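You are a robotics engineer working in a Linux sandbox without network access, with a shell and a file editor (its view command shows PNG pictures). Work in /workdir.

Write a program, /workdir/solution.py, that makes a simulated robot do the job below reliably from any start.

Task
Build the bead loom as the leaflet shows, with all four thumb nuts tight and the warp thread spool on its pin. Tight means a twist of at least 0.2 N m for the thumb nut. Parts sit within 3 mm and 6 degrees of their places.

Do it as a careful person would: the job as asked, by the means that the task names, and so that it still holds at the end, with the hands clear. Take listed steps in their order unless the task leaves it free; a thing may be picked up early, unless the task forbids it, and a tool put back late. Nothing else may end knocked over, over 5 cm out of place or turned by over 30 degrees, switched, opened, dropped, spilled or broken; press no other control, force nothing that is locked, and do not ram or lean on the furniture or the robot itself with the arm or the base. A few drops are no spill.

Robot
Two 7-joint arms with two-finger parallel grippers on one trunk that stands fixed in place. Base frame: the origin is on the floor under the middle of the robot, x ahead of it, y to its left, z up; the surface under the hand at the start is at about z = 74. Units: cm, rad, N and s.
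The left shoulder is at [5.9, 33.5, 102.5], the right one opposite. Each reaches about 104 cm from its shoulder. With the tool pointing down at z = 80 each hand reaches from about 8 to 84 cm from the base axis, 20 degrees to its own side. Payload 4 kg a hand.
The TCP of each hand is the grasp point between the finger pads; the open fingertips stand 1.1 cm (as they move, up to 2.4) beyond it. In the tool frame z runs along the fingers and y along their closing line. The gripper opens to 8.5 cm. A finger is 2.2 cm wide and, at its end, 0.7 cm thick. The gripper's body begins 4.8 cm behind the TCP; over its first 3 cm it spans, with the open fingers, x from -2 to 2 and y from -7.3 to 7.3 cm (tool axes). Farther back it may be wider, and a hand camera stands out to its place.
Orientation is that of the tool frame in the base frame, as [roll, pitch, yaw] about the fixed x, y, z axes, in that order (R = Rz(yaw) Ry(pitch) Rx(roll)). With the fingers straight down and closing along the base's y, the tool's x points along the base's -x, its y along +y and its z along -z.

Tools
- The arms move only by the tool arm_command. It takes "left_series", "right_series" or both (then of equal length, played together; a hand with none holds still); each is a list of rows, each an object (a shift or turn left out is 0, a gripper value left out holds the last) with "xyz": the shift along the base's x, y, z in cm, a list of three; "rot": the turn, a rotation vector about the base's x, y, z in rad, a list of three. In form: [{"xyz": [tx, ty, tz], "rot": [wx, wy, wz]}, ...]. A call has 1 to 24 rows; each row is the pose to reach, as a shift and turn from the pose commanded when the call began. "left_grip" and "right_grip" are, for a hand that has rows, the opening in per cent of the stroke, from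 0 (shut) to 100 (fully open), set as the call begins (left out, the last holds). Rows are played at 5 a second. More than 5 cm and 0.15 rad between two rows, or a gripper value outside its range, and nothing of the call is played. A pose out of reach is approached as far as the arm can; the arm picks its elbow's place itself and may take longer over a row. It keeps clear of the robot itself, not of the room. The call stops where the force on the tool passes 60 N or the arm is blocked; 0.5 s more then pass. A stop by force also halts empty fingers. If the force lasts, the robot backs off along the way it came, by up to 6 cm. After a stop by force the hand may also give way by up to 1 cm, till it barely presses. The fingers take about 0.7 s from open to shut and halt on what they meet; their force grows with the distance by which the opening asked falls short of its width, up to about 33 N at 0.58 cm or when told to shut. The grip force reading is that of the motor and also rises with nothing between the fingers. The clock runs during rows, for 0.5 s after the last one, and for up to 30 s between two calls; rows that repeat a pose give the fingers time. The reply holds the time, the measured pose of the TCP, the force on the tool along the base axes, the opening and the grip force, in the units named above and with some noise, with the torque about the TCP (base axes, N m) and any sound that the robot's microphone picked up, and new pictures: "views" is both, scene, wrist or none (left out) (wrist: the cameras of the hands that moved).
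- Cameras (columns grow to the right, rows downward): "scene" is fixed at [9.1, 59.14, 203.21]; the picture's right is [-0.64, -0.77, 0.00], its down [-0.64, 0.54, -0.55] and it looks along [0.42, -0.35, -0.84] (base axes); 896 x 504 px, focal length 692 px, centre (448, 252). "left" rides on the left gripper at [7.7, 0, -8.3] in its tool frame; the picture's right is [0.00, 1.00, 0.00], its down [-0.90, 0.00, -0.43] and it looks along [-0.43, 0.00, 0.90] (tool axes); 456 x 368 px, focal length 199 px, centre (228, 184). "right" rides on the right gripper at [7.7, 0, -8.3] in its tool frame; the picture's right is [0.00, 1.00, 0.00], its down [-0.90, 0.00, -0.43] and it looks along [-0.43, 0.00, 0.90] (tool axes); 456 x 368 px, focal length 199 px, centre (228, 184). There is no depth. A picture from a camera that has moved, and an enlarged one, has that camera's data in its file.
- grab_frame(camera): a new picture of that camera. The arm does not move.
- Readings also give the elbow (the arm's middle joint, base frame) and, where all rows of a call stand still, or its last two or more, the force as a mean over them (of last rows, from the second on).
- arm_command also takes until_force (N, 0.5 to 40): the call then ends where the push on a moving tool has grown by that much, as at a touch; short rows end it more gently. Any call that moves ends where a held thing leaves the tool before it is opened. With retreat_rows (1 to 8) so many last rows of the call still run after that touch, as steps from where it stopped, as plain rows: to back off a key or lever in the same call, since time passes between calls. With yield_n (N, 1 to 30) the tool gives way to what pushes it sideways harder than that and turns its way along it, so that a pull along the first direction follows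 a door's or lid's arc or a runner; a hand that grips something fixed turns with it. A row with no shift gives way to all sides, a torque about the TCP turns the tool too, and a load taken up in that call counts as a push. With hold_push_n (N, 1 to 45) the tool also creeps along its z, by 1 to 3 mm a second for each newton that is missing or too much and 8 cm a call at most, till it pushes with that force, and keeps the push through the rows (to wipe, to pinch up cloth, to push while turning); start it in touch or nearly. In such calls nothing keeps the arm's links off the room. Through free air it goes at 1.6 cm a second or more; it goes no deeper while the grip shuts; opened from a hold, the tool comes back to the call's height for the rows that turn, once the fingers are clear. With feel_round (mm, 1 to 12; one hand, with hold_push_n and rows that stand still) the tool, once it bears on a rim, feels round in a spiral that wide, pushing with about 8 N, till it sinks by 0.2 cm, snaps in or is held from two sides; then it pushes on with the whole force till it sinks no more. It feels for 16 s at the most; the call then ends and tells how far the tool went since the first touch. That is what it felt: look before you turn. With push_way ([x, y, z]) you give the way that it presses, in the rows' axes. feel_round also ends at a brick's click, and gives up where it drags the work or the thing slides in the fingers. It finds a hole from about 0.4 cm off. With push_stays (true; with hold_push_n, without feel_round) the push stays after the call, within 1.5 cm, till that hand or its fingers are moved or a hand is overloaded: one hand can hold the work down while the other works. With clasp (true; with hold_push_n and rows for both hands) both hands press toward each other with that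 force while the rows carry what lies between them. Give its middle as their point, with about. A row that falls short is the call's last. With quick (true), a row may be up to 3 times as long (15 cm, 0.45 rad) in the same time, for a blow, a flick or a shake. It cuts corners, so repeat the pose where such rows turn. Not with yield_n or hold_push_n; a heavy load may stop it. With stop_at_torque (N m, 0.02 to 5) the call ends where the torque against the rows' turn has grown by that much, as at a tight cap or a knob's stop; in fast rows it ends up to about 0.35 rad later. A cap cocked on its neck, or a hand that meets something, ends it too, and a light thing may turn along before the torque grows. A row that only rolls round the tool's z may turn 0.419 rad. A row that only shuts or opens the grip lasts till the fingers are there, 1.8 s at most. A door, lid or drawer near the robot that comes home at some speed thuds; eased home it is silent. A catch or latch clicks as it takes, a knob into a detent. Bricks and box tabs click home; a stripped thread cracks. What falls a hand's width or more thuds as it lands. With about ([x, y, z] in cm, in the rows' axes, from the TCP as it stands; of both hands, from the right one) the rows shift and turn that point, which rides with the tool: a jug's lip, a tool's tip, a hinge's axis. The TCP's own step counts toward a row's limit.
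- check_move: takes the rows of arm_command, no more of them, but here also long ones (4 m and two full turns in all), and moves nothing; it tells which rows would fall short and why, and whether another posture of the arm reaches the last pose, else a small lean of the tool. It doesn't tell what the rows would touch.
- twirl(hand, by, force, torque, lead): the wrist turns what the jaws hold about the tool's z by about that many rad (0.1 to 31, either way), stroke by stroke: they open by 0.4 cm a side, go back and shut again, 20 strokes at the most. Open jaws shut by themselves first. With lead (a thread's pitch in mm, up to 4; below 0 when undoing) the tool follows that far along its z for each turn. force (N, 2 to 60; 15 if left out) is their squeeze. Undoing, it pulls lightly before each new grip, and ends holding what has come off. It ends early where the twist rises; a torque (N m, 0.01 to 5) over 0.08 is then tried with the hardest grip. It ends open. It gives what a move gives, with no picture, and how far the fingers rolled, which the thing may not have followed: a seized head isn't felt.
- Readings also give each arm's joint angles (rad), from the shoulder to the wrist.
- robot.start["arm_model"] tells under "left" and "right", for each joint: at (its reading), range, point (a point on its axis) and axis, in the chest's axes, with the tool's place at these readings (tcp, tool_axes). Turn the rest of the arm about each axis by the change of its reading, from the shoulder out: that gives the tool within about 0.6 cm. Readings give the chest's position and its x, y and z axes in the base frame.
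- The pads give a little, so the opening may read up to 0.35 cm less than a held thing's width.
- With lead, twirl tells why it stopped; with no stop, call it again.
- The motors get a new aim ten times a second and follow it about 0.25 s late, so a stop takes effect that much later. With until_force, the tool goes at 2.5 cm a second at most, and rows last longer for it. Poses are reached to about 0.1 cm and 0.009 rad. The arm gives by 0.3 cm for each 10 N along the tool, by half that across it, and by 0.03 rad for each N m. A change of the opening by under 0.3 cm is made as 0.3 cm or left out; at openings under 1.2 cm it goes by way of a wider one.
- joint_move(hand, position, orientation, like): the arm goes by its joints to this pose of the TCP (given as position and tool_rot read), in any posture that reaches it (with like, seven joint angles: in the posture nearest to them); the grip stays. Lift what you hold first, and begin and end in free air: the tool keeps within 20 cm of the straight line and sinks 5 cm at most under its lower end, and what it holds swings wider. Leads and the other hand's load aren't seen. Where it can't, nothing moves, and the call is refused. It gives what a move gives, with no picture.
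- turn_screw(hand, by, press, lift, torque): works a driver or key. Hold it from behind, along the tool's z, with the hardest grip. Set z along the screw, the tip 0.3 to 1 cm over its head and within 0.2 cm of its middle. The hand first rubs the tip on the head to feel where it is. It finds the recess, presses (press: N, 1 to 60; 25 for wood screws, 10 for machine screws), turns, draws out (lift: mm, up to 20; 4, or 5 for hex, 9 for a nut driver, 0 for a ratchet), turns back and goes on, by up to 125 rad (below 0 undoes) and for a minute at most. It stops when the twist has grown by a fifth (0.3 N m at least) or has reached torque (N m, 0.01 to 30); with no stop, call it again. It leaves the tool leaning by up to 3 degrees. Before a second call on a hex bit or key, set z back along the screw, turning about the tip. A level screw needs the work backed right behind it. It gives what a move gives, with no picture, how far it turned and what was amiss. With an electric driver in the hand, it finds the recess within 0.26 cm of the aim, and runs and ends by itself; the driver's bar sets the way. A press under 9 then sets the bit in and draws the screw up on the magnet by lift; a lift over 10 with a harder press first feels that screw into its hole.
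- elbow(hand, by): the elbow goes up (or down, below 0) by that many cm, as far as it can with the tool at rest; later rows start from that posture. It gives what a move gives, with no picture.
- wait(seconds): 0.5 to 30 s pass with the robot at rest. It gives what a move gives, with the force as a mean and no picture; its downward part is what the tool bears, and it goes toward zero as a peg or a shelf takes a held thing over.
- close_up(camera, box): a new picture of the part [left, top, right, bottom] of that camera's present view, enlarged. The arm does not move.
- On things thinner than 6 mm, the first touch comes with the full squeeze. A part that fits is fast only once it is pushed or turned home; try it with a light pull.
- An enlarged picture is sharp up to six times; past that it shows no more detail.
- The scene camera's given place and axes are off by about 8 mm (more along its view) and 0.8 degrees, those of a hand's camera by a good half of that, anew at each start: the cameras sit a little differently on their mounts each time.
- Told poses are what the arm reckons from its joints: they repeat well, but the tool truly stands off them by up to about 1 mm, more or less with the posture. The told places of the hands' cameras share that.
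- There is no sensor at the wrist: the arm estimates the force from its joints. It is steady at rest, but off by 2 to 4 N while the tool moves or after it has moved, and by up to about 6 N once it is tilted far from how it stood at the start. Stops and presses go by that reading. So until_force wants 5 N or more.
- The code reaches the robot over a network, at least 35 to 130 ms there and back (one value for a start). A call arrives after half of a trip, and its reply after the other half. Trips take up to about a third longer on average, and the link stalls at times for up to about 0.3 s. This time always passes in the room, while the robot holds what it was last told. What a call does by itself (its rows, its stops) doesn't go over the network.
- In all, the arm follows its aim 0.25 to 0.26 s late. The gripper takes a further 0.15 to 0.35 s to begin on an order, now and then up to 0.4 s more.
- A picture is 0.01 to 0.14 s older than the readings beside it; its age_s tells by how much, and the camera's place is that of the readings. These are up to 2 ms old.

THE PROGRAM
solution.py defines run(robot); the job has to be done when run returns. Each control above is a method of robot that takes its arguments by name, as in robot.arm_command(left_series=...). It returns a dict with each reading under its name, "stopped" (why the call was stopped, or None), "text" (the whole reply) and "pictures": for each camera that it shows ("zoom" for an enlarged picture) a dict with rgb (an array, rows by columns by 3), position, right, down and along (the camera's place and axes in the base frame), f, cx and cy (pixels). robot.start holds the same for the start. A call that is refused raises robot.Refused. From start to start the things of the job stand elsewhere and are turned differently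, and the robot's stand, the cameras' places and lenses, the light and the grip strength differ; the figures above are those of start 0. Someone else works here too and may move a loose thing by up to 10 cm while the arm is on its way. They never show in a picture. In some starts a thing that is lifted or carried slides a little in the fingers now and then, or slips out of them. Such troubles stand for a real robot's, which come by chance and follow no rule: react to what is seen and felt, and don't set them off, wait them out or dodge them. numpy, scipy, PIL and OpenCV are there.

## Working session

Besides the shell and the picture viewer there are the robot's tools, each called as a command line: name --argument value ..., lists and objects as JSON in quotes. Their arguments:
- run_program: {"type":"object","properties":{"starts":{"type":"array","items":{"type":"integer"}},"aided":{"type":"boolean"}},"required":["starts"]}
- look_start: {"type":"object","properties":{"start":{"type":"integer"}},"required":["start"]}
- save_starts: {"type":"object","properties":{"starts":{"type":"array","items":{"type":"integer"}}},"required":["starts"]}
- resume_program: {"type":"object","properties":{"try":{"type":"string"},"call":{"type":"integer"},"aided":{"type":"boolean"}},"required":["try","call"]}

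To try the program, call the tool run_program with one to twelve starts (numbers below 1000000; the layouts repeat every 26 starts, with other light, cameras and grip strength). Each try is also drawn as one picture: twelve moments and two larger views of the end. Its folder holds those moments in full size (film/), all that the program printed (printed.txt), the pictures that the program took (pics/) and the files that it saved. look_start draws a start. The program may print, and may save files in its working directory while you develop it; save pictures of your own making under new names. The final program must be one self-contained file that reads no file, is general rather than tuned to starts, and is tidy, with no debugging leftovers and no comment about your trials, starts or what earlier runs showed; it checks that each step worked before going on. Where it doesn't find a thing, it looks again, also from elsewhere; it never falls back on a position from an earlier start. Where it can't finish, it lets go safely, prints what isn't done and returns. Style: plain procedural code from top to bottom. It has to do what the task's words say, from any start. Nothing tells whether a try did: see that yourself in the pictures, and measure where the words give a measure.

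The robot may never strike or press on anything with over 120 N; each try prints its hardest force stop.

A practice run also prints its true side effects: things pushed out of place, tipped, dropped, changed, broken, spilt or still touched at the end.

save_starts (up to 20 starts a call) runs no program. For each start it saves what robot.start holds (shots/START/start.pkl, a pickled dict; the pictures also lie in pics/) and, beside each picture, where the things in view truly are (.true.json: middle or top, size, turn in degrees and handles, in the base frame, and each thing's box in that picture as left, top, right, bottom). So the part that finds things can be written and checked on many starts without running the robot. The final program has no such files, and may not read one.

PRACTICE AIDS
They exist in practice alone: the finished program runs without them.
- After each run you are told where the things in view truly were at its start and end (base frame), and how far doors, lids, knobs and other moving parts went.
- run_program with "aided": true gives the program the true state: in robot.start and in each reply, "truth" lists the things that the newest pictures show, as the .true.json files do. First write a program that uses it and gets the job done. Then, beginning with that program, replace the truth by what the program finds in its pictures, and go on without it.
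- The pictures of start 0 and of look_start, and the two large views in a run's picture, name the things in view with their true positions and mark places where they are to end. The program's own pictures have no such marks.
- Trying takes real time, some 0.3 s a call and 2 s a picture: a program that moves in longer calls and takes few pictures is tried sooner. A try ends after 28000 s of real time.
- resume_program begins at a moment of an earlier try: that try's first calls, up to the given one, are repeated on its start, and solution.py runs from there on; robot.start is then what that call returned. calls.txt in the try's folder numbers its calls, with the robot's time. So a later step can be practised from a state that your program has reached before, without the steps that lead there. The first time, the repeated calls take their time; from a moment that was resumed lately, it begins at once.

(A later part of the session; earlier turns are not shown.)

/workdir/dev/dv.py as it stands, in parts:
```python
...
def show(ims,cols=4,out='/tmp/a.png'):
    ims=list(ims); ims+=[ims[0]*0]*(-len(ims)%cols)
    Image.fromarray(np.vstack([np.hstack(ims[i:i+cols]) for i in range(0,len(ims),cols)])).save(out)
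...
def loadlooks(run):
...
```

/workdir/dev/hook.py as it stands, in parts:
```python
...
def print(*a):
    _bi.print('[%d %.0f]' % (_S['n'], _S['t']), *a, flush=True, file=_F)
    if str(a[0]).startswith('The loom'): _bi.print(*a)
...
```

```bash
cd /workdir && cat src/d_move.py src/e_plan.py
```

```text
# ---------------------------------------------------------------- moving the arms

SIGN = {"left": 1, "right": -1}
SHOULDERS = {hand: np.array([6, 33 * SIGN[hand], 102.5]) for hand in HANDS}
UPPER_ARM = 42
FOREARM = 31.4
WRIST = 31  # from the wrist to the TCP
REACH = 72.4  # from the shoulder to the wrist
STROKE = 8.52
CARRY = 10.4  # over the table, clear of all that stands on it but the leaflet

arms = {hand: {} for hand in HANDS}  # for each: the measured and the commanded pose, the opening, what it holds


class Trouble(Exception):
    """A step didn't work out."""


def note(reply):
    for hand, arm in arms.items():
        if hand + "_position" in reply:
            turn = Rotation.from_euler("xyz", reply[hand + "_tool_rot"]).as_rotvec()
            arm.update(tool=make_pose(reply[hand + "_position"], turn), width=reply[hand + "_width"],
                       force=np.array(reply[hand + "_ft_force"]), squeeze=reply[hand + "_gripper_force"],
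                       roll=-SIGN[hand] * reply[hand + "_joint angles"][6])
            arm["joints"] = reply[hand + "_joint angles"]  #D
    return reply


def call(control, **arguments):
    """Uses one of the robot's controls and notes the readings."""
    try:
        return note(getattr(world["robot"], control)(**arguments))
    except world["robot"].Refused as refusal:
        raise Trouble(f"{control} was refused ({refusal})") from refusal


def tool_pose(position, heading, lean=(0, 0, 0)):
    """The tool pointing down with its camera toward heading, then leant by a level rotation vector."""
    return make_pose(position, lean) @ make_pose(turn=heading * UP) @ make_pose(turn=(np.pi, 0, 0))


def tilted(position, heading, tilt):
    """The tool with its fingers swung toward the camera's side by tilt."""
    return tool_pose(position, heading, tilt * np.array([np.sin(heading), -np.cos(heading), 0]))


def heading_and_lean(tool, near):
    axis = np.array([tool[1, 2], -tool[0, 2], 0])
    lean = axis * np.arctan2(norm(axis), -tool[2, 2]) / (norm(axis) + 1e-12)
    return near + wrap(yaw_of(make_pose(turn=-lean) @ tool) - near), lean


def wrist_of(hand, tool):
    return tool[:3, 3] - WRIST * tool[:3, 2] - SHOULDERS[hand]


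def bearing(hand, tool):
    wrist = wrist_of(hand, tool)
    return np.arctan2(wrist[1], wrist[0])


def wrist_bend(hand, tool):
    """How far the tool is bent down from the line of the forearm, with the elbow up."""
    wrist = wrist_of(hand, tool)
    dip = np.arccos(min((norm(wrist) ** 2 + FOREARM ** 2 - UPPER_ARM ** 2) / (2 * norm(wrist) * FOREARM), 1))
    return np.arctan2(-tool[2, 2], tool[:2, 2] @ wrist[:2] / norm(wrist[:2])) - dip + np.arcsin(wrist[2] / norm(wrist))


def strain(hand, tool, reach=REACH):
    """How awkward this pose is for the arm: 0 if easy, inf if out of its reach."""
    wrist = wrist_of(hand, tool)
    if norm(wrist) > reach or norm(wrist[:2]) < 20 or SIGN[hand] * wrist[1] < -58:
        return np.inf
    roll, bend = abs(heading_and_lean(tool, bearing(hand, tool))[0] - bearing(hand, tool)), wrist_bend(hand, tool)
    if roll > 2.7 or bend > 1.9:
        return np.inf
    return (0.4 * max(norm(wrist) - 68, 0) + 0.15 * max(40 - norm(wrist[:2]), 0) + 2 * max(roll - 1.9, 0) + 0.1 * roll
            + 0.05 * max(-SIGN[hand] * wrist[1] - 35, 0) + 5 * max(0.2 - bend, 0))


def between(hand, start, goal, pace=4.0):
    """The poses of a straight move. The wrist rolls the way that keeps it off its stops."""
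    roll = arms[hand]["roll"] if start is arms[hand]["aim"] else 0
    first, first_lean = heading_and_lean(start, bearing(hand, start) + roll)
    hardly_turns = norm(turn_of(goal @ inverse(start))) < 0.1 and norm(goal[:2, 3] - start[:2, 3]) < 3
    last, last_lean = heading_and_lean(goal, first if hardly_turns else bearing(hand, goal))
    shift = goal[:3, 3] - start[:3, 3]
    count = int(max(norm(shift) / pace, (abs(last - first) + norm(last_lean - first_lean)) / 0.14)) + 1
    return [tool_pose(start[:3, 3] + t * shift, first + t * (last - first), first_lean + t * (last_lean - first_lean))
            for t in np.arange(1, count + 1) / count]


def lose_aim(hand):
    """After a move that the robot has steered itself, the measured pose stands in for the commanded one."""
    arms[hand].update(aim=arms[hand]["tool"], doubt=1.0)


def play(hand, poses, **options):
    """Plays the poses as one call. Keeps track of the commanded pose, and of what the hand holds."""
    arm = arms[hand]
    start = arm["aim"]
    rows = [{"xyz": (pose[:3, 3] - start[:3, 3]).tolist(), "rot": turn_of(pose @ inverse(start)).tolist()} for pose in poses]
    reply = call("arm_command", **{hand + "_series": rows}, **options)
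    arm["aim"] = poses[-1]
    way, got = poses[-1][:3, 3] - start[:3, 3], arm["tool"][:3, 3] - start[:3, 3]
    if reply["stopped"] and "until_force" in options:
        arm["aim"] = shifted(start, way * (got @ way) / (way @ way + 1e-9))
    elif reply["stopped"] or "hold_push_n" in options:
        lose_aim(hand)
    if arm["held"] and "left the tool" in (reply["stopped"] or ""):
        call("wait", seconds=1.0)
    if arm["held"] and arm["width"] < arm["grasp"]["least"] - 0.3:
        kind, arm["held"] = arm["held"]["kind"], None
        world["lost_near"] = arm["tool"][:3, 3] - got * min(1, 14 / (norm(got) + 1e-9))  # the stop comes late
        raise Trouble(f"the {kind} has slipped out of the fingers")
    return reply


def follow(hand, poses, **options):
    """Plays any number of poses. False if the tool was stopped on the way."""
    for first in range(0, len(poses), 24):
        reply = play(hand, poses[first:first + 24], **options)
        if reply["stopped"]:
            if 'changed by as much' not in reply['stopped']: print('   stopped', hand, poses[-1][:3, 3], reply['stopped'])  #D
            return False
    return True


def press(hand, goal, force, pace=0.3):
    """Moves the tool straight toward the goal till it touches something. True if it did."""
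    return not follow(hand, between(hand, arms[hand]["aim"], goal, pace), until_force=force)


def go(hand, goal, pace=4.0):
    """Moves the tool straight to the goal through free air. False if it was stopped or fell short."""
    arm = arms[hand]
    for _ in range(2):
        if not follow(hand, between(hand, arm["aim"], goal, pace)):
            return False
        miss = inverse(goal) @ arm["tool"]
        if norm(miss[:3, 3]) < 0.45 and norm(turn_of(miss)) < 0.04:
            # The mean of many readings tells best where the commanded pose is.
            arm["aim"] = goal @ make_pose(arm["doubt"] * miss[:3, 3], arm["doubt"] * turn_of(miss))
            arm["doubt"] = max(arm["doubt"] / (1 + arm["doubt"]), 0.2)
            return True
        print('   short', hand, goal[:3, 3], miss[:3, 3], turn_of(miss), arm['joints'])  #D
        lose_aim(hand)
    return False


def must_go(hand, goal, pace=4.0):
    if not go(hand, goal, pace):
        raise Trouble(f"the {hand} arm didn't get to where it was sent")


def set_opening(hand, width):
    play(hand, [arms[hand]["aim"]], **{hand + "_grip": float(np.clip(100 * width / STROKE, 0, 100))})


def look(hand):
    """A view from the hand's camera, once the arm has come to rest."""
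    reply = play(hand, [arms[hand]["aim"]], views="wrist")
    view = make_view(hand, reply["pictures"][hand], arms[hand]["width"])
    return dict(view, carried=moving_things(hand, view["tool"])[1:])


def all_things():
    """What stands on the table, as far as known."""
    return [world["base"]] + world["fitted"] + world["loose"] + world["fixtures"]


def moving_things(hand, tool):
    """The hand, and what it holds, with the tool at this pose."""
    arm = arms[hand]
    return [hand_at(tool, arm["width"])] + ([make_thing(arm["held"]["kind"], tool @ arm["in_hand"])] if arm["held"] else [])


def lowest(things):
    """How high over the table the lowest corner of these things is."""
    return min(apply(thing["pose"], thing["shape"]["corners"])[:, 2].min() for thing in things) - world["table"]


def clearance(things, obstacles, limit=3.0):
    return min([gap(thing, obstacle, limit) for thing in things for obstacle in obstacles], default=limit)


def rise(hand):
    """Lifts the hand straight up to where it can travel."""
    aim = arms[hand]["aim"]
    short = CARRY - lowest(moving_things(hand, aim))
    if short > 0.3:
        go(hand, shifted(aim, short * UP), 2.0)


def travel(hand, goal):
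    """Takes the hand to the goal above the parts, round the leaflet if need be."""
    rise(hand)
    start = arms[hand]["aim"]
    ends = [moving_things(hand, end) for end in (start, goal)]
    room = min([2.5] + [clearance(end, world["fixtures"]) - 0.3 for end in ends])
    height = min([CARRY] + [lowest(end) for end in ends]) - 1.5
    reach = max(REACH, norm(wrist_of(hand, start))) + 0.8
    routes = [[start, goal]] + [[start, shifted(start, shift), shifted(goal, shift), goal]
                                for up in (0, 5, 12, 20) for back in (0, 4, 8, 14, 22) for shift in [(-back, 0, up)]]
    for route in routes:
        poses = [pose for first, last in zip(route, route[1:]) for pose in between(hand, first, last, 3.0)]
        if all(norm(wrist_of(hand, pose)) < reach and lowest(moving_things(hand, pose)) > height
               and clearance(moving_things(hand, pose), world["fixtures"]) >= room for pose in poses):
            if len(route) > 2: print('   detour', route[1][:3, 3] - start[:3, 3])  #D
            for pose in route[1:]:
                must_go(hand, pose)
            return
    raise Trouble("there is no free way for the hand")


def take_posture(hand, tool):
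    """Takes the hand to this upright pose by the joints, with the elbow up and the wrist amid its range."""
    try:
        call("joint_move", hand=hand, position=tool[:3, 3].tolist(), orientation=[np.pi, 0, 0],
             like=[-0.2, 0.4, -0.2, 1.4, 0.1, 1.35, 0])
        arms[hand].update(aim=tool, doubt=0.5)
    except Trouble:
        must_go(hand, tool)


def park(hand):
    if not arms[hand]["parked"]:
        travel(hand, tilted((50, 44 * SIGN[hand], world["table"] + 28), 1.6 * SIGN[hand], -0.2))
        arms[hand]["parked"] = True


def take_turn(hand):
    """Gets the other hand out of this one's way."""
    park("left" if hand == "right" else "right")
    arms[hand]["parked"] = False


# ---------------------------------------------------------------- choosing grasps

# For each part: its width in the jaws, and how high in its own frame the fingertips may end.
GRIPS = {"side": (1.6, (1.6, 2.5)), "rail": (1.6, (0.2,)), "roller": (2.4, (-0.95,)), "bridge": (1.4, (1.4,)),
         "nut": (2.55, (0.45,)), "spool": (3.15, (1.8,)), "stud": (0.6, (3.0,))}

# For each part that can be set upright again: its width along x, and where the jaws can take it so.
PIVOTS = {"side": (4.5, ((-12.25, 0, 4.05), (12.25, 0, 4.05))), "bridge": (7.0, ((0, 0, 2.4),)),
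          "nut": (2.55, ((0, 0, 1.08),)), "spool": (3.15, ((0, 0, 2.5),))}
TAKE_MARGINS = (0.3, 0.55, 0.9)  # between each finger and the part
PUT_MARGINS = (0.3, 0.5)


def make_grasp(width, point, tilt, lean=0.0, cost=0.0, across=False):
    """A grasp in a part's frame. The fingertips end at the height of the point; the jaws close along y, or across."""
    tool = make_pose(turn=(lean, 0, 0)) @ tilted((0, 0, 0), 0, tilt)
    tool = make_pose(turn=across * np.pi / 2 * UP) @ tool
    pads = np.array(point) + (np.cos(tilt) + 0.75 * abs(np.sin(tilt))) * UP
    return {"tool": shifted(tool, pads - (tip_reach(width) - 1) * tool[:3, 2]), "width": width, "least": width - 0.3,
            "cost": cost + 3 * abs(tilt) + 12 * abs(lean), "square": lean == 0 and not across, "lie": 0, "margin": np.inf}


def upright_grasps(kind):
    """The ways to take an upright part. Those that aren't square only serve to fetch it from afar."""
    width, heights = GRIPS[kind]
    tilts = (0, 0.15, 0.3, 0.45, 0.6, 0.75)
    shifts = (0, 3, -3) if kind in ("side", "rail") else (0,)
    grasps = [make_grasp(width, (x, 0, z), tilt, cost=0.5 * abs(x) + 2 * (z - heights[0]))
              for x in shifts for z in heights for tilt in tilts]
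    if kind in ("side", "rail", "bridge"):
        grasps += [make_grasp(width, (x, 0, heights[0] + 1.25 * abs(lean)), tilt, lean, 0.3 * abs(x))
                   for x in ((0,) if kind == "bridge" else (0, -6, -11)) for tilt in (0, 0.3, 0.6)
                   for lean in (0.15, -0.15, 0.3, -0.3, 0.42, -0.42)]
        grasps += [dict(make_grasp(width, (x, 0, heights[0]), tilt, cost=0.5 * abs(x)), square=False)
                   for x in (-7, -11) for tilt in tilts if kind != "bridge"]
    if kind == "roller":
        grasps += [make_grasp(7.0, (0, 0, z), tilt, cost=3, across=True)
                   for tilt, z in ((0.3, 0.3), (0.5, 0.15), (0.7, 0.05), (0.9, -0.1))]
    if kind == "nut":
        grasps = [dict(grasp, square=index == 0) for index, grasp in enumerate(grasps)]
    return grasps


def pivot_grasps(kind, lie):
    """The ways to take a part that has fallen over, with the jaws closing along the line about which it has to turn.

    The "lie" of each is the angle at which it can set the part down: near enough to upright (to lying, if it is upside
    down) for it to settle there, or else the one that it has.
    """
    width, points = PIVOTS[kind]
    goal = 0 if lie < 2 else LIES[kind][-2]
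    grasps = []
    for point, side, swing in product(points, (-1, 1), np.arange(-0.6, 0.8, 0.1)):
        if kind not in ROUND and side * swing < -0.01:  # its teeth can only be reached from their open side
            continue
        options = []
        for depth in (0.9, 0.6, 0.35, 0.1):
            tool = make_pose(point, (-lie, 0, 0)) @ tilted((0, 0, 0), side * np.pi / 2, swing)
            tool = tool @ make_pose((0, 0, depth - tip_reach(width)))
            clear = [angle for angle in (goal, goal + 0.1, goal + 0.2, goal + 0.28, lie)
                     if -0.65 < swing - side * (lie - angle) < 1.0
                     and lowest([hand_at(resting(kind, angle) @ tool, width)]) > 0.14]
            if lie in clear:
                cost = 2 * abs(swing) + 3 * (0.9 - depth) + (12 if clear[0] == lie else 6 * (clear[0] - goal))
                options.append({"tool": tool, "width": width, "least": width - 0.3, "cost": cost, "square": False,
                                "lie": clear[0], "margin": 0.35 if kind == "side" else np.inf})
        grasps += sorted(options, key=lambda grasp: grasp["cost"])[:1]
    return grasps


def tipping_grasps():
    """The ways to take a rail that stands on its flank, and to set it down past its balance."""
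    frames = [make_pose(turn=(-np.pi / 2, 0, 0)) @ make_pose((0, -0.6, -0.8), heading * UP) for heading in (0, np.pi)]
    return [dict(grasp, tool=frame @ grasp["tool"], square=False, lie=0.85, margin=0.3)
            for frame in frames for grasp in (make_grasp(1.2, (0, 0, 1.1), tilt) for tilt in (0, 0.3, 0.6))]


def plucking_grasps(kind, lie):
    """The ways to take a part across its length at any angle, and to set it down at the same one."""
    grasps = []
    for heading in np.arange(0, 6.28, np.pi / 6 if kind in ROUND else np.pi):
        frame = make_pose(turn=(-lie, 0, 0)) @ make_pose(turn=heading * UP)
        corners = apply(inverse(frame), SHAPES[kind]["corners"])
        low, high = corners.min(0), corners.max(0)
        size, middle = high - low, (low + high) / 2
        shifts = (0, 3, -3, 7, -7) if size[0] > 20 else (0, 2, -2) if size[0] > 10 else (0, 0.5, -0.5)
        for x, depth, tilt, lean in product(shifts, (0.8, 0.55), (0, 0.3, -0.3, 0.6), (0, 0.25, -0.25, 0.5, -0.5)):
            point = (middle[0] + x, middle[1], high[2] - depth * size[2] + 1.25 * abs(lean))
            grasp = make_grasp(size[1] + 0.5 * abs(lean), point, tilt, lean, 12 + 4 * abs(x) / size[0] ** 0.5 - depth)
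            grasps.append(dict(grasp, tool=frame @ grasp["tool"], least=0.9, square=False, lie=lie))
    return grasps


@lru_cache(maxsize=None)
def grasps_of(kind, lie=0):
    if lie == 0:
        return upright_grasps(kind)
    if lie not in LIES[kind]:
        return plucking_grasps(kind, lie)
    return pivot_grasps(kind, lie) if kind in PIVOTS else tipping_grasps() + plucking_grasps(kind, lie)


def alike(kind, pose, lie=0):
    """The poses in which the part looks the same as in this one."""
    return [pose @ make_pose(turn=turn * UP) for turn in np.arange(0, 6.28, turn_period(kind, lie))]


def overhead(kind, pose, grasp):
    """The tool's pose at the height of travel, straight over where it holds the part."""
    tool = pose @ grasp["tool"]
    return shifted(tool, max(CARRY - lowest([make_thing(kind, pose), hand_at(tool, grasp["width"])]), 0) * UP)


def reach_cost(hand, kind, pose, grasp):
    tool = pose @ grasp["tool"]
    if norm(wrist_of(hand, tool)) > REACH:
        return np.inf
    return max(strain(hand, tool), strain(hand, overhead(kind, pose, grasp)))


def free_opening(pose, grasp, obstacles, margins):
    """The widest opening, by these margins, with which the hand can come straight down to the grasp; or None."""
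    tool, widest = pose @ grasp["tool"], None
    obstacles = sorted(obstacles, key=lambda thing: norm(centre_of(thing) - tool[:3, 3]))
    for opening in [min(grasp["width"] + 2 * min(margin, grasp["margin"]), STROKE) for margin in margins]:
        hands = [hand_at(shifted(tool, height * UP), opening) for height in (0, 2, 4.5, 8)]
        if lowest(hands[:1]) < 0.1 or any(gap(hand, thing, room) < room for hand in hands for thing in obstacles
                                          for room in [1.2 if thing["kind"] == "leaflet" else 0.12]):
            break
        widest = opening
    return widest


def reachable_ends(hand, kind, pose, grasp, lie=0):
    """The alike poses at which the hand reaches this grasp, each with its cost, the easiest first."""
    ends = [(reach_cost(hand, kind, same, grasp), same) for same in alike(kind, pose, lie)]
    return sorted([end for end in ends if end[0] < np.inf], key=lambda end: end[0])


def free_end(ends, grasp, obstacles, margins):
    """The first of these ends that leaves room for the hand: its pose and the opening; or None."""
    for _, pose in ends:
        opening = free_opening(pose, grasp, obstacles, margins)
        if opening:
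            return {"pose": pose, "opening": opening}
    return None


def grasp_cost(hand, grasp):
    """Grasps that have gone wrong before come later."""
    return grasp["cost"] + 0.5 * world["failures"].count((hand, id(grasp))) ** 2


def plan_direct(parts, seat):
    """The easiest way to take one of these parts and set it in its seat with the same grasp, or None."""
    kind, options = parts[0]["kind"], []
    for hand in HANDS:
        for grasp in [grasp for grasp in grasps_of(kind) if grasp["square"]]:
            puts = reachable_ends(hand, kind, seat, grasp)
            for part in [part for part in parts if puts and part["lie"] == 0]:
                takes = reachable_ends(hand, kind, part["pose"], grasp)
                if takes:
                    cost = grasp_cost(hand, grasp) + takes[0][0] + puts[0][0] + 0.02 * norm(centre_of(part) - seat[:3, 3])
                    options.append((cost, hand, part, grasp, takes, puts))
    for _, hand, part, grasp, takes, puts in sorted(options, key=lambda option: option[0]):
        obstacles = without(all_things(), part)
        take = free_end(takes, grasp, obstacles, TAKE_MARGINS)
        put = take and free_end(puts, grasp, obstacles, PUT_MARGINS)
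        if put:
            return {"hand": hand, "part": part, "grasp": grasp, "take": take, "put": put}
    return None


def ways_to_take(parts):
    """The ways in which a hand can take one of these parts, the easiest first."""
    options = []
    for part in parts:
        for hand in HANDS:
            for grasp in grasps_of(part["kind"], part["lie"]):
                takes = reachable_ends(hand, part["kind"], part["pose"], grasp, part["lie"])
                if takes:
                    options.append((grasp_cost(hand, grasp) + takes[0][0], hand, part, grasp, takes))
    for _, hand, part, grasp, takes in sorted(options, key=lambda option: option[0]):
        take = free_end(takes, grasp, without(all_things(), part), TAKE_MARGINS)
        if take:
            yield {"hand": hand, "part": part, "grasp": grasp, "take": take}


def free_ground(obstacles):
    """For each cell of the table's map, how far it is to the nearest obstacle or to the table's edge."""
    free = world["top"].astype(np.uint8)
    for thing in obstacles:
        rows, columns = cell_of(apply(thing["pose"], thing["shape"]["corners"]))
        cv2.fillConvexPoly(free, cv2.convexHull(np.c_[columns, rows].astype(np.int32)), 0)
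    return cv2.distanceTransform(free, cv2.DIST_L2, 3) * CELL


def free_spot(hand, kind, pose, grasp, lie, obstacles, onward=()):
    """Where the hand can set the part on the table at this angle, near this pose; or None.

    onward lists hands with grasps, one of which has to reach the part there.
    """
    room, rest = free_ground(obstacles), resting(kind, lie)
    spots = GRID[::8, ::8][room[::8, ::8] > 4]
    found = []
    for spot in spots[np.argsort(norm(spots - pose[:2, 3]))]:
        for turn in np.arange(-3.2, 3, 0.4):
            there = make_pose((*spot, 0), (yaw_of(pose) + turn) * UP) @ rest
            if room[cell_of(apply(there, SHAPES[kind]["edges"][::7, :3]))].min() < 2.5:
                continue
            cost = 0.15 * norm(spot - pose[:2, 3]) + 0.5 * abs(turn) + reach_cost(hand, kind, there, grasp)
            if onward and cost < np.inf:
                sames = alike(kind, there, lie)
                cost += min(strain(other, shifted(same @ way["tool"], CARRY * UP), REACH - 1) + way["cost"]
                            for other, way in onward for same in sames[::len(sames) // 6 + 1])
            if cost < np.inf:
                found.append((cost, there))
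        if len(found) > 250:
            break
    put = free_end(sorted(found, key=lambda end: end[0]), grasp, obstacles, PUT_MARGINS)
    return put and dict(put, lie=lie)


def next_grasps(part, seat):
    """The hands and grasps for a part's next move: to its seat or, if it has fallen over, upright."""
    kind, lie = part["kind"], part["lie"]
    ways = sorted(product(HANDS, grasps_of(kind, lie)), key=lambda way: way[1]["cost"])
    if lie:
        return [(hand, grasp) for hand, grasp in ways if grasp["lie"] != lie][:4]
    return [(hand, grasp) for hand, grasp in ways
            if seat is not None and grasp["square"] and reachable_ends(hand, kind, seat, grasp)][:8]


def plan_relay(parts, seat=None, keep_out=()):
    """A way to move one of these parts to a free spot on the table, setting it upright if need be; or None."""
    tried = []
    for plan in ways_to_take(parts):
        hand, part, grasp = plan["hand"], plan["part"], plan["grasp"]
        if (hand, id(grasp)) not in tried and len(tried) < 12:
            tried.append((hand, id(grasp)))
            onward = next_grasps(part, seat) if grasp["lie"] == part["lie"] else ()
            obstacles = without(all_things(), part) + list(keep_out)
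            plan["put"] = free_spot(hand, part["kind"], plan["take"]["pose"], grasp, grasp["lie"], obstacles, onward)
            if plan["put"]:
                return plan
    return None
```

```bash
cd /workdir && cat dev/drops.py dev/hook.py dev/build.py dev/dv.py dev/ed.py
```

```text
_insert = insert; _drops = {'side': 2, 'roller': 2, 'bridge': 2, 'rail': 2, 'nut': 3, 'spool': 1}; _rng = np.random.default_rng(int(_tm.time() * 1000) % 100000); _just = {}
TIGHT_AIM = 0
STEPS[4] = ('nut', STEPS[4][1][1:2], STEPS[4][2])
_NAME = {'side': 'loom side', 'rail': 'loom top rail', 'roller': 'warp roller', 'bridge': 'spring bridge', 'spool': 'warp thread spool', 'nut': 'thumb nut'}
def insert(hand, seat, entry):
    arm = arms[hand]; kind = arm['held']['kind']; key = (kind, len(world['fitted']))
    if _drops[kind] > 0 and (key not in _just or kind == 'nut'):
        _just[key] = 1; _drops[kind] -= 1
        top = overhead(kind, world['base']['pose'] @ seat, arm['grasp'])
        for _ in range(50):
            d = np.r_[_rng.uniform(-4, 4, 2), _rng.uniform(0, 3)] + 0.3 * (centre_of(world['base']) - (world['base']['pose'] @ seat)[:3, 3]) * (1, 1, 0)
            tool = make_pose(top[:3, 3] + d, _rng.uniform(-0.5, 0.5) * UP) @ shifted(top, -top[:3, 3])
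            if strain(hand, tool) < np.inf and clearance(moving_things(hand, tool), world['fixtures']) > 2.5: break
        travel(hand, tool)
        arm['held'] = None; set_opening(hand, arm['width'] + 1.5); call('wait', seconds=1.5); look(hand)
        world['lost_near'] = arm['tool'][:3, 3]; world['plan'] = None
        print('DROP', kind, [(t['centre'], t['yaw'], t.get('tilt')) for t in _S['last'].get('truth') or [] if t['name'] == _NAME[kind] and norm(np.array(t['centre'][:2]) - arm['tool'][:2, 3]) < 22])
        raise Trouble('dropped on purpose')
    return _insert(hand, seat, entry)


import pickle as _pk, builtins as _bi, time as _tm, traceback as _tb
np.set_printoptions(precision=3, suppress=True, linewidth=200)
_LOG = []; _S = {'t': 0, 'n': 0}
_F = open('log.txt', 'w')
def print(*a):
    _bi.print('[%d %.0f]' % (_S['n'], _S['t']), *a, flush=True, file=_F)
    if str(a[0]).startswith('The loom'): _bi.print(*a)
class _Spy:
    def __init__(s, r): s.r = r; s.start = r.start; s.Refused = r.Refused
    def __getattr__(s, k):
        f = getattr(s.r, k)
        def g(*a, **kw):
            _S['n'] += 1
            r = f(*a, **kw); _S['t'] = r.get('time', _S['t']); _S['last'] = r
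            snd = [l for l in r.get('text', '').split('\n') if 'sound' in l.lower() or 'heard' in l.lower()]
            if snd: print('   SOUND', snd)
            return r
        return g
def NUTS():
    return [(t['centre'], t['yaw']) for t in _S['last'].get('truth') or [] if t['name'] == 'thumb nut' and t['centre'][2] > 80 and any(norm(np.array(t['centre'][:2]) - a['tool'][:2, 3]) < 2 for a in arms.values())]
_look = look
def look(hand):
    v = _look(hand); a = arms[hand]; r = _S['last']
    _LOG.append(dict(n=_S['n'], hand=hand, pic=r['pictures'][hand], width=a['width'], truth=r.get('truth'), mount=world['mount'][hand],
                     held=(a['held']['kind'], a['in_hand']) if a['held'] else None,
                     things=[(t['kind'], t['pose'], t['lie']) for t in all_things()], nfit=len(world['fitted'])))
    return v
_cc = colour_cast
def colour_cast(pictures):
    _S.setdefault('survey', []).append(pictures)
    return _cc(pictures)
_run = run
def run(robot):
    t0 = _tm.process_time()
    try: _run(_Spy(robot))
    except Exception: _bi.print(_tb.format_exc())
    print('cpu %.0f' % (_tm.process_time() - t0))
    _pk.dump((_LOG, world.get('gains')), open('looks.pkl', 'wb')); _pk.dump(_S.get('survey'), open('survey.pkl', 'wb'))
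import glob,sys,re
src=''.join(open(f).read() for f in sorted(glob.glob('/workdir/src/[a-z]_*.py')))
if 'final' in sys.argv:
    src=''.join(l for l in src.splitlines(True) if not l.rstrip().endswith('#D'))
else:
    src+=open('/workdir/dev/hook.py').read()
    for f in sys.argv[1:]: src+=open(f).read()
open('/workdir/solution.py','w').write(src); compile(src,'s','exec'); print(len(src.splitlines()),'lines')
import pickle,glob,sys,time
from PIL import Image
for f in sorted(glob.glob('/workdir/src/[a-c]_*.py')): exec(compile(open(f).read(),f,'exec'))
np.set_printoptions(precision=3,suppress=True,linewidth=170)
KIND={'loom base':'base','loom side':'side','loom top rail':'rail','warp roller':'roller','spring bridge':'bridge','warp thread spool':'spool','thumb nut':'nut'}
def true_thing(t):
    k=KIND[t['name']]; y=np.radians(t['yaw']); c=np.array(t['centre'],float); c[2]=t['foot_top_z'][0]
    if k in('roller','bridge'): y+=np.pi/2
    if k=='roller': c[2]+=1.3
    if k=='base':
        y+=np.pi; c[:2]+=2.85*np.array([np.cos(y),np.sin(y)])
    return make_thing(k,make_pose(c,(0,0,y)))
def loadlog(f):
    L,T=pickle.load(open(f,'rb'))
    world['gains']={h:colour_cast([p for p in L if p['hand']==h and p['tag']=='survey']) for h in HANDS}
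    world['mount']={h:NOMINAL_MOUNT.copy() for h in HANDS}; world['table']=74.0; world['top']=np.ones(GRID.shape[:2],bool)
    V=[dict(make_view(p['hand'],p,p['width']),tag=p['tag']) for p in L]
    return V,[true_thing(t) for t in T if t['name'] in KIND]
PAL=np.array([[128,128,128],[0,200,200],[255,230,0],[120,60,20],[255,0,80],[0,0,0]],np.uint8)
def draw(view,things,others=(),k=1,reach=.15):
    im=cv2.resize(view['rgb'].astype(np.uint8),None,fx=k,fy=k,interpolation=cv2.INTER_CUBIC)
    for t in things:
        l=outline(view,t,list(things)+list(others)); f=match_edges(view,l,reach)
        for p,g,s in zip(l['pixels'],f,l['scale']):
            u,v=(p*k).astype(int); im[max(v-(k>1),0):v+1,max(u-(k>1),0):u+1]=(0,255,0) if abs(g)<1+.1*s else (255,0,255)
    return im
def show(ims,cols=4,out='/tmp/a.png'):
    ims=list(ims); ims+=[ims[0]*0]*(-len(ims)%cols)
    Image.fromarray(np.vstack([np.hstack(ims[i:i+cols]) for i in range(0,len(ims),cols)])).save(out)
def off(a,b):
    d=inverse(b['pose'])@a['pose']; return np.r_[d[:3,3],np.degrees(turn_of(d))]

def loadlooks(run):
    L,g=pickle.load(open('/workdir/runs/%s/looks.pkl'%run,'rb'))
    world['gains']=g; world['table']=74.0; world['top']=np.ones(GRID.shape[:2],bool)
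    world['mount']={h:NOMINAL_MOUNT.copy() for h in HANDS}
    for l in L: world['mount'][l['hand']]=l['mount']
    for l in L:
        v=l['view']=make_view(l['hand'],l['pic'],l['width'])
        if l['held']: v['carried']=[make_thing(l['held'][0],v['tool']@l['held'][1])]
        l['T']=[make_thing(*t) for t in l['things']]
    return L
def sub(f,a,b,n=1):
    s=open(f).read(); assert s.count(a)>=1,(f,a); open(f,'w').write(s.replace(a,b,n))
def cut(f,start,end,new):
    s=open(f).read(); i=s.index(start); j=s.index(end,i) if end else len(s); open(f,'w').write(s[:i]+new+s[j:])
import glob
A,B,C,D,E,F=[(glob.glob('/workdir/src/%s_*.py'%k)+[None])[0] for k in 'abcdef']
```

```bash
cd /workdir && for s in 27 37; do echo "=== $s"; grep -nE "DROP|stray|Trying|relay|rests|lies|found|loom is|fit " runs/020_start$s/log.txt | cut -c1-260 | tail -45; done
```

```text
=== 27
260:[1113 2400] fit rail right cost 0.45 [ 68.643 -14.788  74.6  ] -> [58.596 12.935] 3.4000000000000004 2.6
263:[1122 2419] Trying again: the rail has slipped out of the fingers.
265:[1131 2436]    found rail [ 68.59  -14.826  74.6  ] 0.99 0
266:[1141 2460]    lies rail {0: 0.99, 1.57: 0.7}
267:[1141 2460]    rests rail [ 68.585 -14.81   74.6  ] 0.99 0 0.94
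268:[1141 2460] fit rail right cost 0.90 [ 68.585 -14.81   74.6  ] -> [58.577 12.907] 3.4000000000000004 2.6
271:[1151 2480] Trying again: the rail has slipped out of the fingers.
273:[1160 2497]    found rail [ 68.634 -14.922  74.6  ] 0.99 0
274:[1170 2521]    lies rail {0: 0.99, 1.57: 0.79}
275:[1170 2521]    rests rail [ 68.616 -14.919  74.6  ] 0.99 0 0.97
276:[1170 2521] fit rail right cost 0.45 [ 68.616 -14.919  74.6  ] -> [58.59  12.922] 3.4000000000000004 2.6
289:[1193 2562] fit nut left cost 0.00 [49.694 12.603 74.8  ] -> [67.868 16.868] 4.35 3.55
292:[1206 2592] DROP nut [([76.4, 16.4, 74.8], -85.0, 0), ([81.8, 12.0, 74.8], 160.0, 0), ([61.2, 11.0, 76.6], 101.0, 0)]
293:[1206 2592] Trying again: dropped on purpose.
295:[1226 2634]    strays nut [(array([61.1, 11. , 77.4]), 0.83, 0.45), (array([61.2, 11.2, 77.2]), 0.83, 0.13), (array([61.3, 11.1, 76.7]), 0.82, 0.07)]
296:[1226 2634]    stray nut [61.085 10.995 77.432] 0.83 2.70 2.02
297:[1226 2634] relay left nut [61.085 10.995 77.432] -> [50.692 10.851] cost 12.4 False 2.6993440746199417 2.6993440746199417
302:[1251 2693]    found nut [51.435 11.158 75.162] 0.88 0.92
303:[1261 2715]    lies nut {0: 0.88, 0.92: 0.81, 1.57: 0.82, 3.14: 0.64}
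304:[1261 2715]    rests nut [51.229 11.025 74.8  ] 0.88 0 -0.69
305:[1261 2715] fit nut left cost 0.00 [51.229 11.025 74.8  ] -> [67.892 16.852] 4.35 3.55
309:[1273 2742] DROP nut [([76.4, 16.4, 74.8], -85.0, 0), ([81.8, 12.0, 74.8], 160.0, 0), ([73.7, 12.3, 74.8], -44.0, 180)]
310:[1273 2742] Trying again: dropped on purpose.
312:[1281 2759]    found nut [73.978 12.27  75.162] 0.89 0.92
313:[1291 2781]    lies nut {0: 0.76, 0.92: 0.85, 1.57: 0.63, 3.14: 0.91}
314:[1291 2781]    rests nut [73.811 12.337 74.8  ] 0.91 3.141592653589793 -1.52
315:[1291 2781] fit nut left cost 0.00 [48.518 24.803 74.8  ] -> [67.8   16.925] 4.35 3.55
319:[1303 2808] DROP nut [([62.9, 18.4, 76.6], 93.0, 0), ([76.4, 16.4, 74.8], -85.0, 0), ([81.8, 12.0, 74.8], 160.0, 0), ([73.7, 12.3, 74.8], -44.0, 180)]
320:[1303 2808] Trying again: dropped on purpose.
322:[1323 2851]    strays nut [(array([62.9, 18.4, 77.9]), 0.83, 1.08), (array([62.9, 18.3, 77.8]), 0.82, 1.03), (array([63.1, 18.3, 77.3]), 0.8, 0.17)]
323:[1323 2851]    stray nut [62.877 18.399 77.882] 0.83 2.91 1.53
324:[1323 2851] relay left nut [62.877 18.399 77.882] -> [50.825 18.934] cost 16.3 False 2.905951201387257 2.905951201387257
327:[1331 2881] Trying again: the fingers didn't get hold of the nut.
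329:[1352 2923]    strays nut [(array([63.2, 18.4, 77.2]), 0.84, 0.12), (array([63.2, 18.3, 76.7]), 0.82, -0.16), (array([63.2, 18.6, 76.9]), 0.82, 0.06)]
330:[1352 2923]    stray nut [63.189 18.376 77.22 ] 0.84 2.50 -2.04
331:[1352 2923] relay left nut [63.189 18.376 77.22 ] -> [53.476 22.966] cost 19.3 False 2.5030767627161827 2.5030767627161827
334:[1361 2954] Trying again: the fingers didn't get hold of the nut.
336:[1382 2995]    strays nut [(array([63.5, 20.3, 77.6]), 0.84, 0.21), (array([63.5, 20.3, 77.2]), 0.81, 0.03), (array([63.5, 20.2, 77.2]), 0.81, 0.06)]
337:[1382 2995]    stray nut [63.498 20.254 77.589] 0.84 2.79 -1.07
338:[1382 2995] relay left nut [76.572 16.349 74.8  ] -> [75. 25.] cost 0.9 False 0 0
341:[1392 3028] Trying again: the nut has slipped out of the fingers.
343:[1400 3043]    found nut [76.153 24.426 75.162] 0.89 0.92
344:[1410 3065]    lies nut {0: 0.83, 0.92: 0.85, 1.57: 0.77, 3.14: 0.9}
345:[1410 3065]    rests nut [76.032 24.586 74.8  ] 0.90 3.141592653589793 -1.98
346:[1413 3071] The loom isn't finished: a nut couldn't be fitted; a nut isn't fitted; a spool isn't fitted.
=== 37
2:[24 56]    found [('side', 0.9), ('side', 0.85), ('rail', 0.99), ('rail', 0.98), ('roller', 0.97), ('roller', 0.95), ('bridge', 0.91), ('bridge', 0.88), ('spool', 0.78), ('nut', 0.86), ('nut', 0.86), ('nut', 0.85), ('nut', 0.85)] [83.7 -5.7]
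5:[43 131] fit side left cost 0.00 [55.692 31.691 76.   ] -> [63.477  0.212] 3.4000000000000004 2.6
8:[57 163] DROP side [([58.8, 3.4, 76.6], -82.0, 90)]
9:[57 163] Trying again: dropped on purpose.
11:[75 207]    strays side [(array([58.8,  3.3, 76.7]), 0.91, 0.13), (array([58.8,  3.3, 76.7]), 0.91, 0.12), (array([58.8,  3.3, 76.7]), 0.91, 0.12)]
12:[75 207]    stray side [58.766  3.306 76.72 ] 0.91 -1.58 1.70
13:[75 207] relay right side [58.766  3.306 76.72 ] -> [ 85.718 -36.535] cost 13.0 False -1.5759612685838564 -1.5759612685838564
19:[105 274]    found side [ 87.036 -35.084  74.8  ] 0.94 1.5707963267948966
20:[115 302]    lies side {0: 0.26, 1.57: 0.94}
21:[115 302]    rests side [ 87.031 -35.062  74.8  ] 0.94 1.5707963267948966 2.44
22:[115 302] fit side left cost 0.00 [58.508 44.19  76.   ] -> [63.476  0.199] 3.4000000000000004 2.6
34:[137 344] Trying again: no hand can bring a side to its seat.
36:[146 366]    found side [ 87.044 -35.077  74.8  ] 0.95 1.5707963267948966
37:[156 393]    lies side {0: 0.22, 1.57: 0.94}
38:[156 393]    rests side [ 87.036 -35.064  74.8  ] 0.94 1.5707963267948966 2.44
39:[156 393] Trying again: no hand can bring a side to its seat.
41:[164 411]    found side [ 87.05 -35.08  74.8 ] 0.94 1.5707963267948966
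42:[174 439]    lies side {0: 0.25, 1.57: 0.95}
43:[174 439]    rests side [ 87.021 -35.055  74.8  ] 0.95 1.5707963267948966 2.44
44:[174 439] Trying again: no hand can bring a side to its seat.
46:[182 457]    found side [ 87.039 -35.057  74.8  ] 0.95 1.5707963267948966
47:[192 482]    lies side {0: 0.25, 1.57: 0.93}
48:[192 482]    rests side [ 87.032 -35.061  74.8  ] 0.93 1.5707963267948966 2.44
49:[192 482] Trying again: no hand can bring a side to its seat.
51:[200 500]    found side [ 87.023 -35.061  74.8  ] 0.95 1.5707963267948966
52:[210 527]    lies side {0: 0.25, 1.57: 0.94}
53:[210 527]    rests side [ 87.026 -35.06   74.8  ] 0.94 1.5707963267948966 2.44
54:[210 527] Trying again: no hand can bring a side to its seat.
56:[218 545]    found side [ 87.039 -35.068  74.8  ] 0.94 1.5707963267948966
57:[228 570]    lies side {0: 0.25, 1.57: 0.93}
58:[228 570]    rests side [ 87.032 -35.054  74.8  ] 0.93 1.5707963267948966 2.44
59:[228 570] Trying again: no hand can bring a side to its seat.
61:[236 588]    found side [ 87.037 -35.061  74.8  ] 0.94 1.5707963267948966
62:[246 614]    lies side {0: 0.23, 1.57: 0.97}
63:[246 614]    rests side [ 87.04  -35.059  74.8  ] 0.97 1.5707963267948966 2.44
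64:[246 614] Trying again: no hand can bring a side to its seat.
66:[254 632]    found side [ 87.044 -35.076  74.8  ] 0.94 1.5707963267948966
67:[264 658]    lies side {0: 0.23, 1.57: 0.94}
68:[264 658]    rests side [ 87.051 -35.061  74.8  ] 0.94 1.5707963267948966 2.44
69:[267 664] The loom isn't finished: a side couldn't be fitted; a side isn't fitted; a roller isn't fitted; a roller isn't fitted; a bridge isn't fitted; a bridge isn't fitted; a rail isn't fitted; a rail isn't fitted; a nut isn't fitted; a spool isn't fitted
```

```bash
cd /workdir && for s in 40 43 33 35; do echo "=== $s"; grep -nE "DROP|stray|Trying|relay|rests|lies|found|loom is|fit " runs/020_start$s/log.txt | cut -c1-230 | awk '{a[NR]=$0} /DROP/{l=NR} END{for(i=(l>12?l-12:1);i<=l+10&&i<=NR;i++)print a[i]}'; done
```

```text
=== 40
111:[498 1123]    strays roller [(array([68.6,  8. , 76.5]), 0.4, -1.14), (array([64.5, 20.6, 80.8]), 0.17, 0.49), (array([64.8, 36.1, 85.2]), 0.05, 3.0)]
113:[534 1201]    strays roller [(array([62.1, 22.5, 81. ]), 0.91, -0.06), (array([60.5,  7.1, 76.5]), 0.59, -0.8), (array([68.9,  8.1, 78.1]), 0.32, -1.14)]
114:[534 1201]    stray roller [62.134 22.468 80.96 ] 0.91 0.35 0.30
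115:[534 1201] relay left roller [62.134 22.468 80.96 ] -> [49. 41.] cost 11.2 False 0.3478451258714138 0.3478451258714138
120:[559 1248]    found roller [49.128 40.602 75.269] 0.98 0
121:[559 1248]    rests roller [49.128 40.602 75.269] 0.98 0 0.31
122:[559 1248] fit roller left cost 0.00 [49.128 40.602 75.269] -> [62.825 27.175] 4.2 3.4
125:[567 1266] Trying again: the fingers didn't get hold of the roller.
127:[576 1282]    found roller [50.587 47.021 75.269] 0.97 0
128:[576 1282]    rests roller [50.587 47.021 75.269] 0.97 0 0.27
129:[576 1282] fit roller left cost 0.45 [50.587 47.021 75.269] -> [62.826 27.15 ] 4.2 3.4
141:[597 1317] fit bridge left cost 0.00 [47.96   3.416 75.675] -> [64.279  5.54 ] 3.2 2.4
144:[609 1338] DROP bridge [([65.5, 7.5, 79.2], 4.0, 88)]
145:[609 1338] Trying again: dropped on purpose.
147:[628 1380]    strays bridge [(array([60.9, 20. , 81.1]), 0.89, -0.03), (array([62.2, 11. , 79.7]), 0.87, 0.05), (array([61.5, 10.8, 80.4]), 0.84, 0.05)]
148:[628 1380]    stray bridge [60.851 20.03  81.078] 0.89 0.28 1.64
149:[628 1380] relay left bridge [60.851 20.03  81.078] -> [52.529 12.966] cost 13.9 False 0.27702455021846517 0.27702455021846517
152:[637 1406] Trying again: the fingers didn't get hold of the bridge.
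154:[658 1450]    strays bridge [(array([66.2,  7.9, 83.5]), 0.62, 0.12), (array([66.1,  7.8, 83.7]), 0.61, 0.2), (array([60.7,  4.7, 77.2]), 0.61, -0.71)]
155:[658 1450]    stray bridge [66.2    7.935 83.496] 0.62 -0.62 -0.88
156:[658 1450] relay right bridge [66.2    7.935 83.496] -> [50.234  2.361] cost 15.1 False -0.6163400396857938 -0.6163400396857938
159:[666 1473] Trying again: the bridge isn't where it was.
161:[687 1518]    strays bridge [(array([67.7,  7.8, 77.6]), 0.7, -0.79), (array([67.4,  7.6, 77.7]), 0.69, -0.69), (array([69.2,  7.3, 78.9]), 0.63, -0.79)]
=== 43
102:[364 834]    rests roller [61.343 -6.873 75.269] 0.97 0 1.55
103:[364 834] fit roller right cost 0.90 [ 80.314 -13.5    75.269] -> [69.314  2.214] 4.2 3.4
115:[385 871] fit roller right cost 2.25 [61.343 -6.873 75.269] -> [65.142 26.826] 3.0 3.4
118:[397 894] DROP roller [([63.2, 25.2, 81.0], 111.0, 112)]
119:[397 894] Trying again: dropped on purpose.
121:[418 940]    strays roller [(array([63.3, 25.3, 81. ]), 0.94, -0.05), (array([63.3, 25.3, 81. ]), 0.94, -0.05), (array([73.2,  9.4, 78.1]), 0.41, -1.12)]
122:[418 940]    stray roller [63.252 25.293 80.96 ] 0.94 -0.05 0.37
123:[418 940] relay left roller [63.252 25.293 80.96 ] -> [53. 23.] cost 11.2 False -0.05443071997330459 -0.05443071997330459
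128:[443 987]    found roller [52.612 22.979 75.269] 0.97 0
129:[443 987]    rests roller [52.612 22.979 75.269] 0.97 0 1.57
130:[443 987] fit roller left cost 0.00 [52.612 22.979 75.269] -> [65.238 26.908] 4.2 3.4
142:[464 1025] fit bridge right cost 0.90 [ 79.706 -25.358  75.675] -> [68.868  5.552] 3.2 2.4
145:[477 1051] DROP bridge [([66.9, 14.8, 78.4], -132.0, 150)]
146:[477 1051] Trying again: dropped on purpose.
148:[498 1097]    strays bridge [(array([62.4, 14.1, 77.2]), 0.87, -0.75), (array([71.1, 11.8, 76.9]), 0.79, -0.8), (array([65.9, 13. , 79.1]), 0.76, 0.06)]
149:[498 1097]    stray bridge [65.863 13.04  79.055] 0.76 2.19 1.86
150:[498 1097] relay left bridge [65.863 13.04  79.055] -> [55.648  0.605] cost 16.2 False 2.185780655416637 2.185780655416637
154:[511 1134] Trying again: the fingers didn't get hold of the bridge.
156:[532 1177]    strays bridge [(array([63.2, 20.6, 76.2]), 0.72, -0.7), (array([63. , 20.6, 77.4]), 0.69, -0.69), (array([61.3, 19.7, 74.5]), 0.64, -0.67)]
157:[532 1177] fit bridge right cost 0.45 [ 50.849 -25.744  75.675] -> [68.734  5.523] 3.2 2.4
170:[591 1295]    strays bridge [(array([61.7, 17. , 75.4]), 0.81, -0.67), (array([63. ,  9.4, 76.4]), 0.71, -0.73), (array([63.2, 18.7, 75.4]), 0.7, -0.7)]
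172:[627 1373]    strays bridge [(array([62.8, 10.5, 75.3]), 0.82, -0.7), (array([64.4, 11. , 77. ]), 0.32, -0.79), (array([64. ,  9.6, 77.2]), 0.32, -0.72)]
174:[663 1450]    strays bridge [(array([65. ,  8.6, 79. ]), 0.83, -0.61), (array([62.8,  8.6, 76.8]), 0.6, -0.8), (array([63.7,  7.3, 78.3]), 0.52, -0.78)]
=== 33
139:[426 961] fit roller right cost 0.90 [ 69.    -21.     75.269] -> [62.379 11.533] 4.2 3.4
142:[438 984] DROP roller [([62.2, 11.7, 79.1], 54.0, 32)]
143:[438 984] Trying again: dropped on purpose.
145:[459 1029]    strays roller [(array([60.8, -6.3, 78.7]), 0.41, -1.12), (array([69.6, -4.8, 78.8]), 0.38, -1.13), (array([69.4, -1.8, 77.6]), 0.17, -0.97)]
147:[493 1101]    strays roller [(array([65.6, 13.6, 86.9]), 0.48, 3.0), (array([69.9, -6.8, 77.1]), 0.41, -1.12), (array([88.9, 29.9, 77.7]), 0.28, -1.01)]
149:[527 1174]    strays roller [(array([62.1, 11.7, 79.1]), 0.92, -0.06), (array([59.8, -0.5, 79.3]), 0.32, -1.06), (array([59.9, -1.5, 78.8]), 0.25, -0.85)]
150:[527 1174]    stray roller [62.145 11.669 79.12 ] 0.92 -0.29 -0.47
151:[527 1174] relay left roller [62.145 11.669 79.12 ] -> [63. 35.] cost 11.2 False -0.28514742248399905 -0.28514742248399905
156:[552 1224]    found roller [62.998 35.33  75.269] 0.96 0
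157:[552 1224]    rests roller [62.998 35.33  75.269] 0.96 0 3.07
158:[552 1224] fit roller left cost 0.00 [62.998 35.33  75.269] -> [62.464 11.383] 4.2 3.4
170:[573 1260] fit bridge right cost 0.00 [ 49.843 -11.355  75.675] -> [65.753 -9.865] 3.2 2.4
173:[586 1286] DROP bridge [([65.9, -3.2, 81.5], -73.0, 0)]
174:[586 1286] Trying again: dropped on purpose.
176:[604 1324]    strays bridge [(array([62. , -5. , 79.5]), 0.68, -0.34), (array([61.9, -3.9, 80.3]), 0.66, -0.37), (array([61.4, -4.5, 79.6]), 0.66, -0.8)]
177:[604 1324]    stray bridge [61.837 -4.411 79.156] 0.64 3.08 -1.38
178:[604 1324] relay right bridge [ 52.873 -29.508  75.675] -> [ 53. -29.] cost 0.0 True 0 0
184:[622 1365] relay right bridge [ 53.    -29.     75.675] -> [ 53. -29.] cost 0.0 True 0 0
189:[636 1388] relay right bridge [ 53.    -29.     75.675] -> [ 53. -29.] cost 0.0 True 0 0
195:[654 1423] relay right bridge [ 53.    -29.     75.675] -> [ 53. -29.] cost 0.0 True 0 0
201:[672 1458] relay right bridge [ 53.    -29.     75.675] -> [ 53. -29.] cost 0.0 True 0 0
206:[686 1482] relay right bridge [ 53.    -29.     75.675] -> [ 53. -29.] cost 0.0 True 0 0
211:[700 1505] relay right bridge [ 53.    -29.     75.675] -> [ 53. -29.] cost 0.0 True 0 0
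=== 35
21:[111 298] fit side left cost 0.00 [47.074 56.814 76.   ] -> [58.399  5.916] 3.4000000000000004 2.6
33:[133 341] fit side left cost 0.00 [ 35.024 -15.065  76.   ] -> [49.327  5.95 ] 3.4000000000000004 2.6
36:[145 362] DROP side [([46.0, 7.8, 77.8], -45.0, 38), ([58.4, 6.0, 77.8], 90.0, 0)]
37:[145 362] Trying again: dropped on purpose.
39:[163 405]    strays side [(array([46. ,  7.8, 77.8]), 0.97, -0.07), (array([46. ,  7.8, 77.8]), 0.96, -0.07), (array([46. ,  7.8, 77.8]), 0.8, -0.04)]
40:[163 405]    stray side [45.953  7.825 77.772] 0.97 0.66 -0.78
41:[163 405] relay right side [45.953  7.825 77.772] -> [ 36.228 -15.015] cost 12.3 False 0.6613236369702361 0.6613236369702361
46:[190 473]    found side [ 35.023 -14.956  76.   ] 0.99 0
47:[200 500]    lies side {0: 0.95, 1.57: 0.32}
48:[200 500]    rests side [ 35.011 -14.966  76.   ] 0.95 0 1.56
49:[200 500] fit side left cost 0.00 [ 35.011 -14.966  76.   ] -> [49.413  5.945] 3.4000000000000004 2.6
61:[223 542] fit roller right cost 0.00 [ 65.238 -19.387  75.269] -> [53.896 -6.497] 4.2 3.4
64:[237 573] DROP roller [([52.1, -7.5, 81.0], 93.0, 1)]
65:[237 573] Trying again: dropped on purpose.
67:[255 610]    strays roller [(array([43.1, 17.2, 73.7]), 0.19, -1.16), (array([43.3, 13.8, 76.9]), 0.16, -0.84), (array([29.7, 12.6, 75.8]), 0.15, 3.0)]
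68:[255 610] fit roller right cost 0.00 [ 70.859 -35.704  75.269] -> [53.863 -6.546] 4.2 3.4
76:[269 636] Trying again: the right arm didn't get to where it was sent.
80:[277 647] fit roller right cost 0.45 [ 61.    -19.     75.269] -> [53.851 -6.505] 4.2 3.4
88:[291 668] Trying again: the right arm didn't get to where it was sent.
92:[299 680] fit roller right cost 0.00 [ 61.    -19.     75.269] -> [53.896 -6.524] 4.2 3.4
100:[313 703] Trying again: the right arm didn't get to where it was sent.
104:[321 714] fit roller right cost 0.90 [ 61.    -19.     75.269] -> [53.871 -6.518] 4.2 3.4
112:[335 736] Trying again: the right arm didn't get to where it was sent.
```

```bash
cd /workdir && cat > /tmp/s1.py <<'EOF'
exec(open('dev/dv.py').read())
ims=[]
for run,lo,hi in (('020_start40',610,628),('020_start43',478,498),('020_start33',587,604),('020_start35',238,255)):
    L=loadlooks(run)
    ls=[l for l in L if lo<=l['n']<=hi]
    print(run,[(l['n'],l['view']['tool'][:3,3].round(0)) for l in ls])
    ls=ls[:1]+ls[-3:]
    ims+=[l['view']['rgb'].astype(np.uint8) for l in ls]
show(ims,4)
EOF
python3 /tmp/s1.py
```

```text
020_start40 [(613, array([64.,  3., 98.])), (615, array([64.,  3., 98.])), (618, array([59., -0., 98.])), (622, array([55., 11., 94.])), (624, array([57.,  9., 94.])), (626, array([66., -3., 94.])), (628, array([68., -8., 94.]))]
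020_start43 [(481, array([63., 13., 98.])), (483, array([63., 13., 98.])), (486, array([63., 13., 98.])), (490, array([58.,  3., 94.])), (492, array([65.,  1., 94.])), (494, array([71., 14., 94.])), (496, array([69., 23., 94.])), (498, array([58., 19., 94.]))]
020_start33 [(589, array([62., -5., 98.])), (591, array([62., -5., 98.])), (594, array([62., -5., 98.])), (598, array([56.,  5., 94.])), (600, array([60.,  5., 94.])), (602, array([68., -8., 94.])), (604, array([ 67., -15.,  94.]))]
020_start35 [(240, array([49., -9., 98.])), (242, array([49., -9., 98.])), (245, array([ 49., -10.,  98.])), (249, array([44.,  1., 94.])), (251, array([55.,  4., 94.])), (253, array([65., -8., 94.])), (255, array([ 55., -19.,  94.]))]
```

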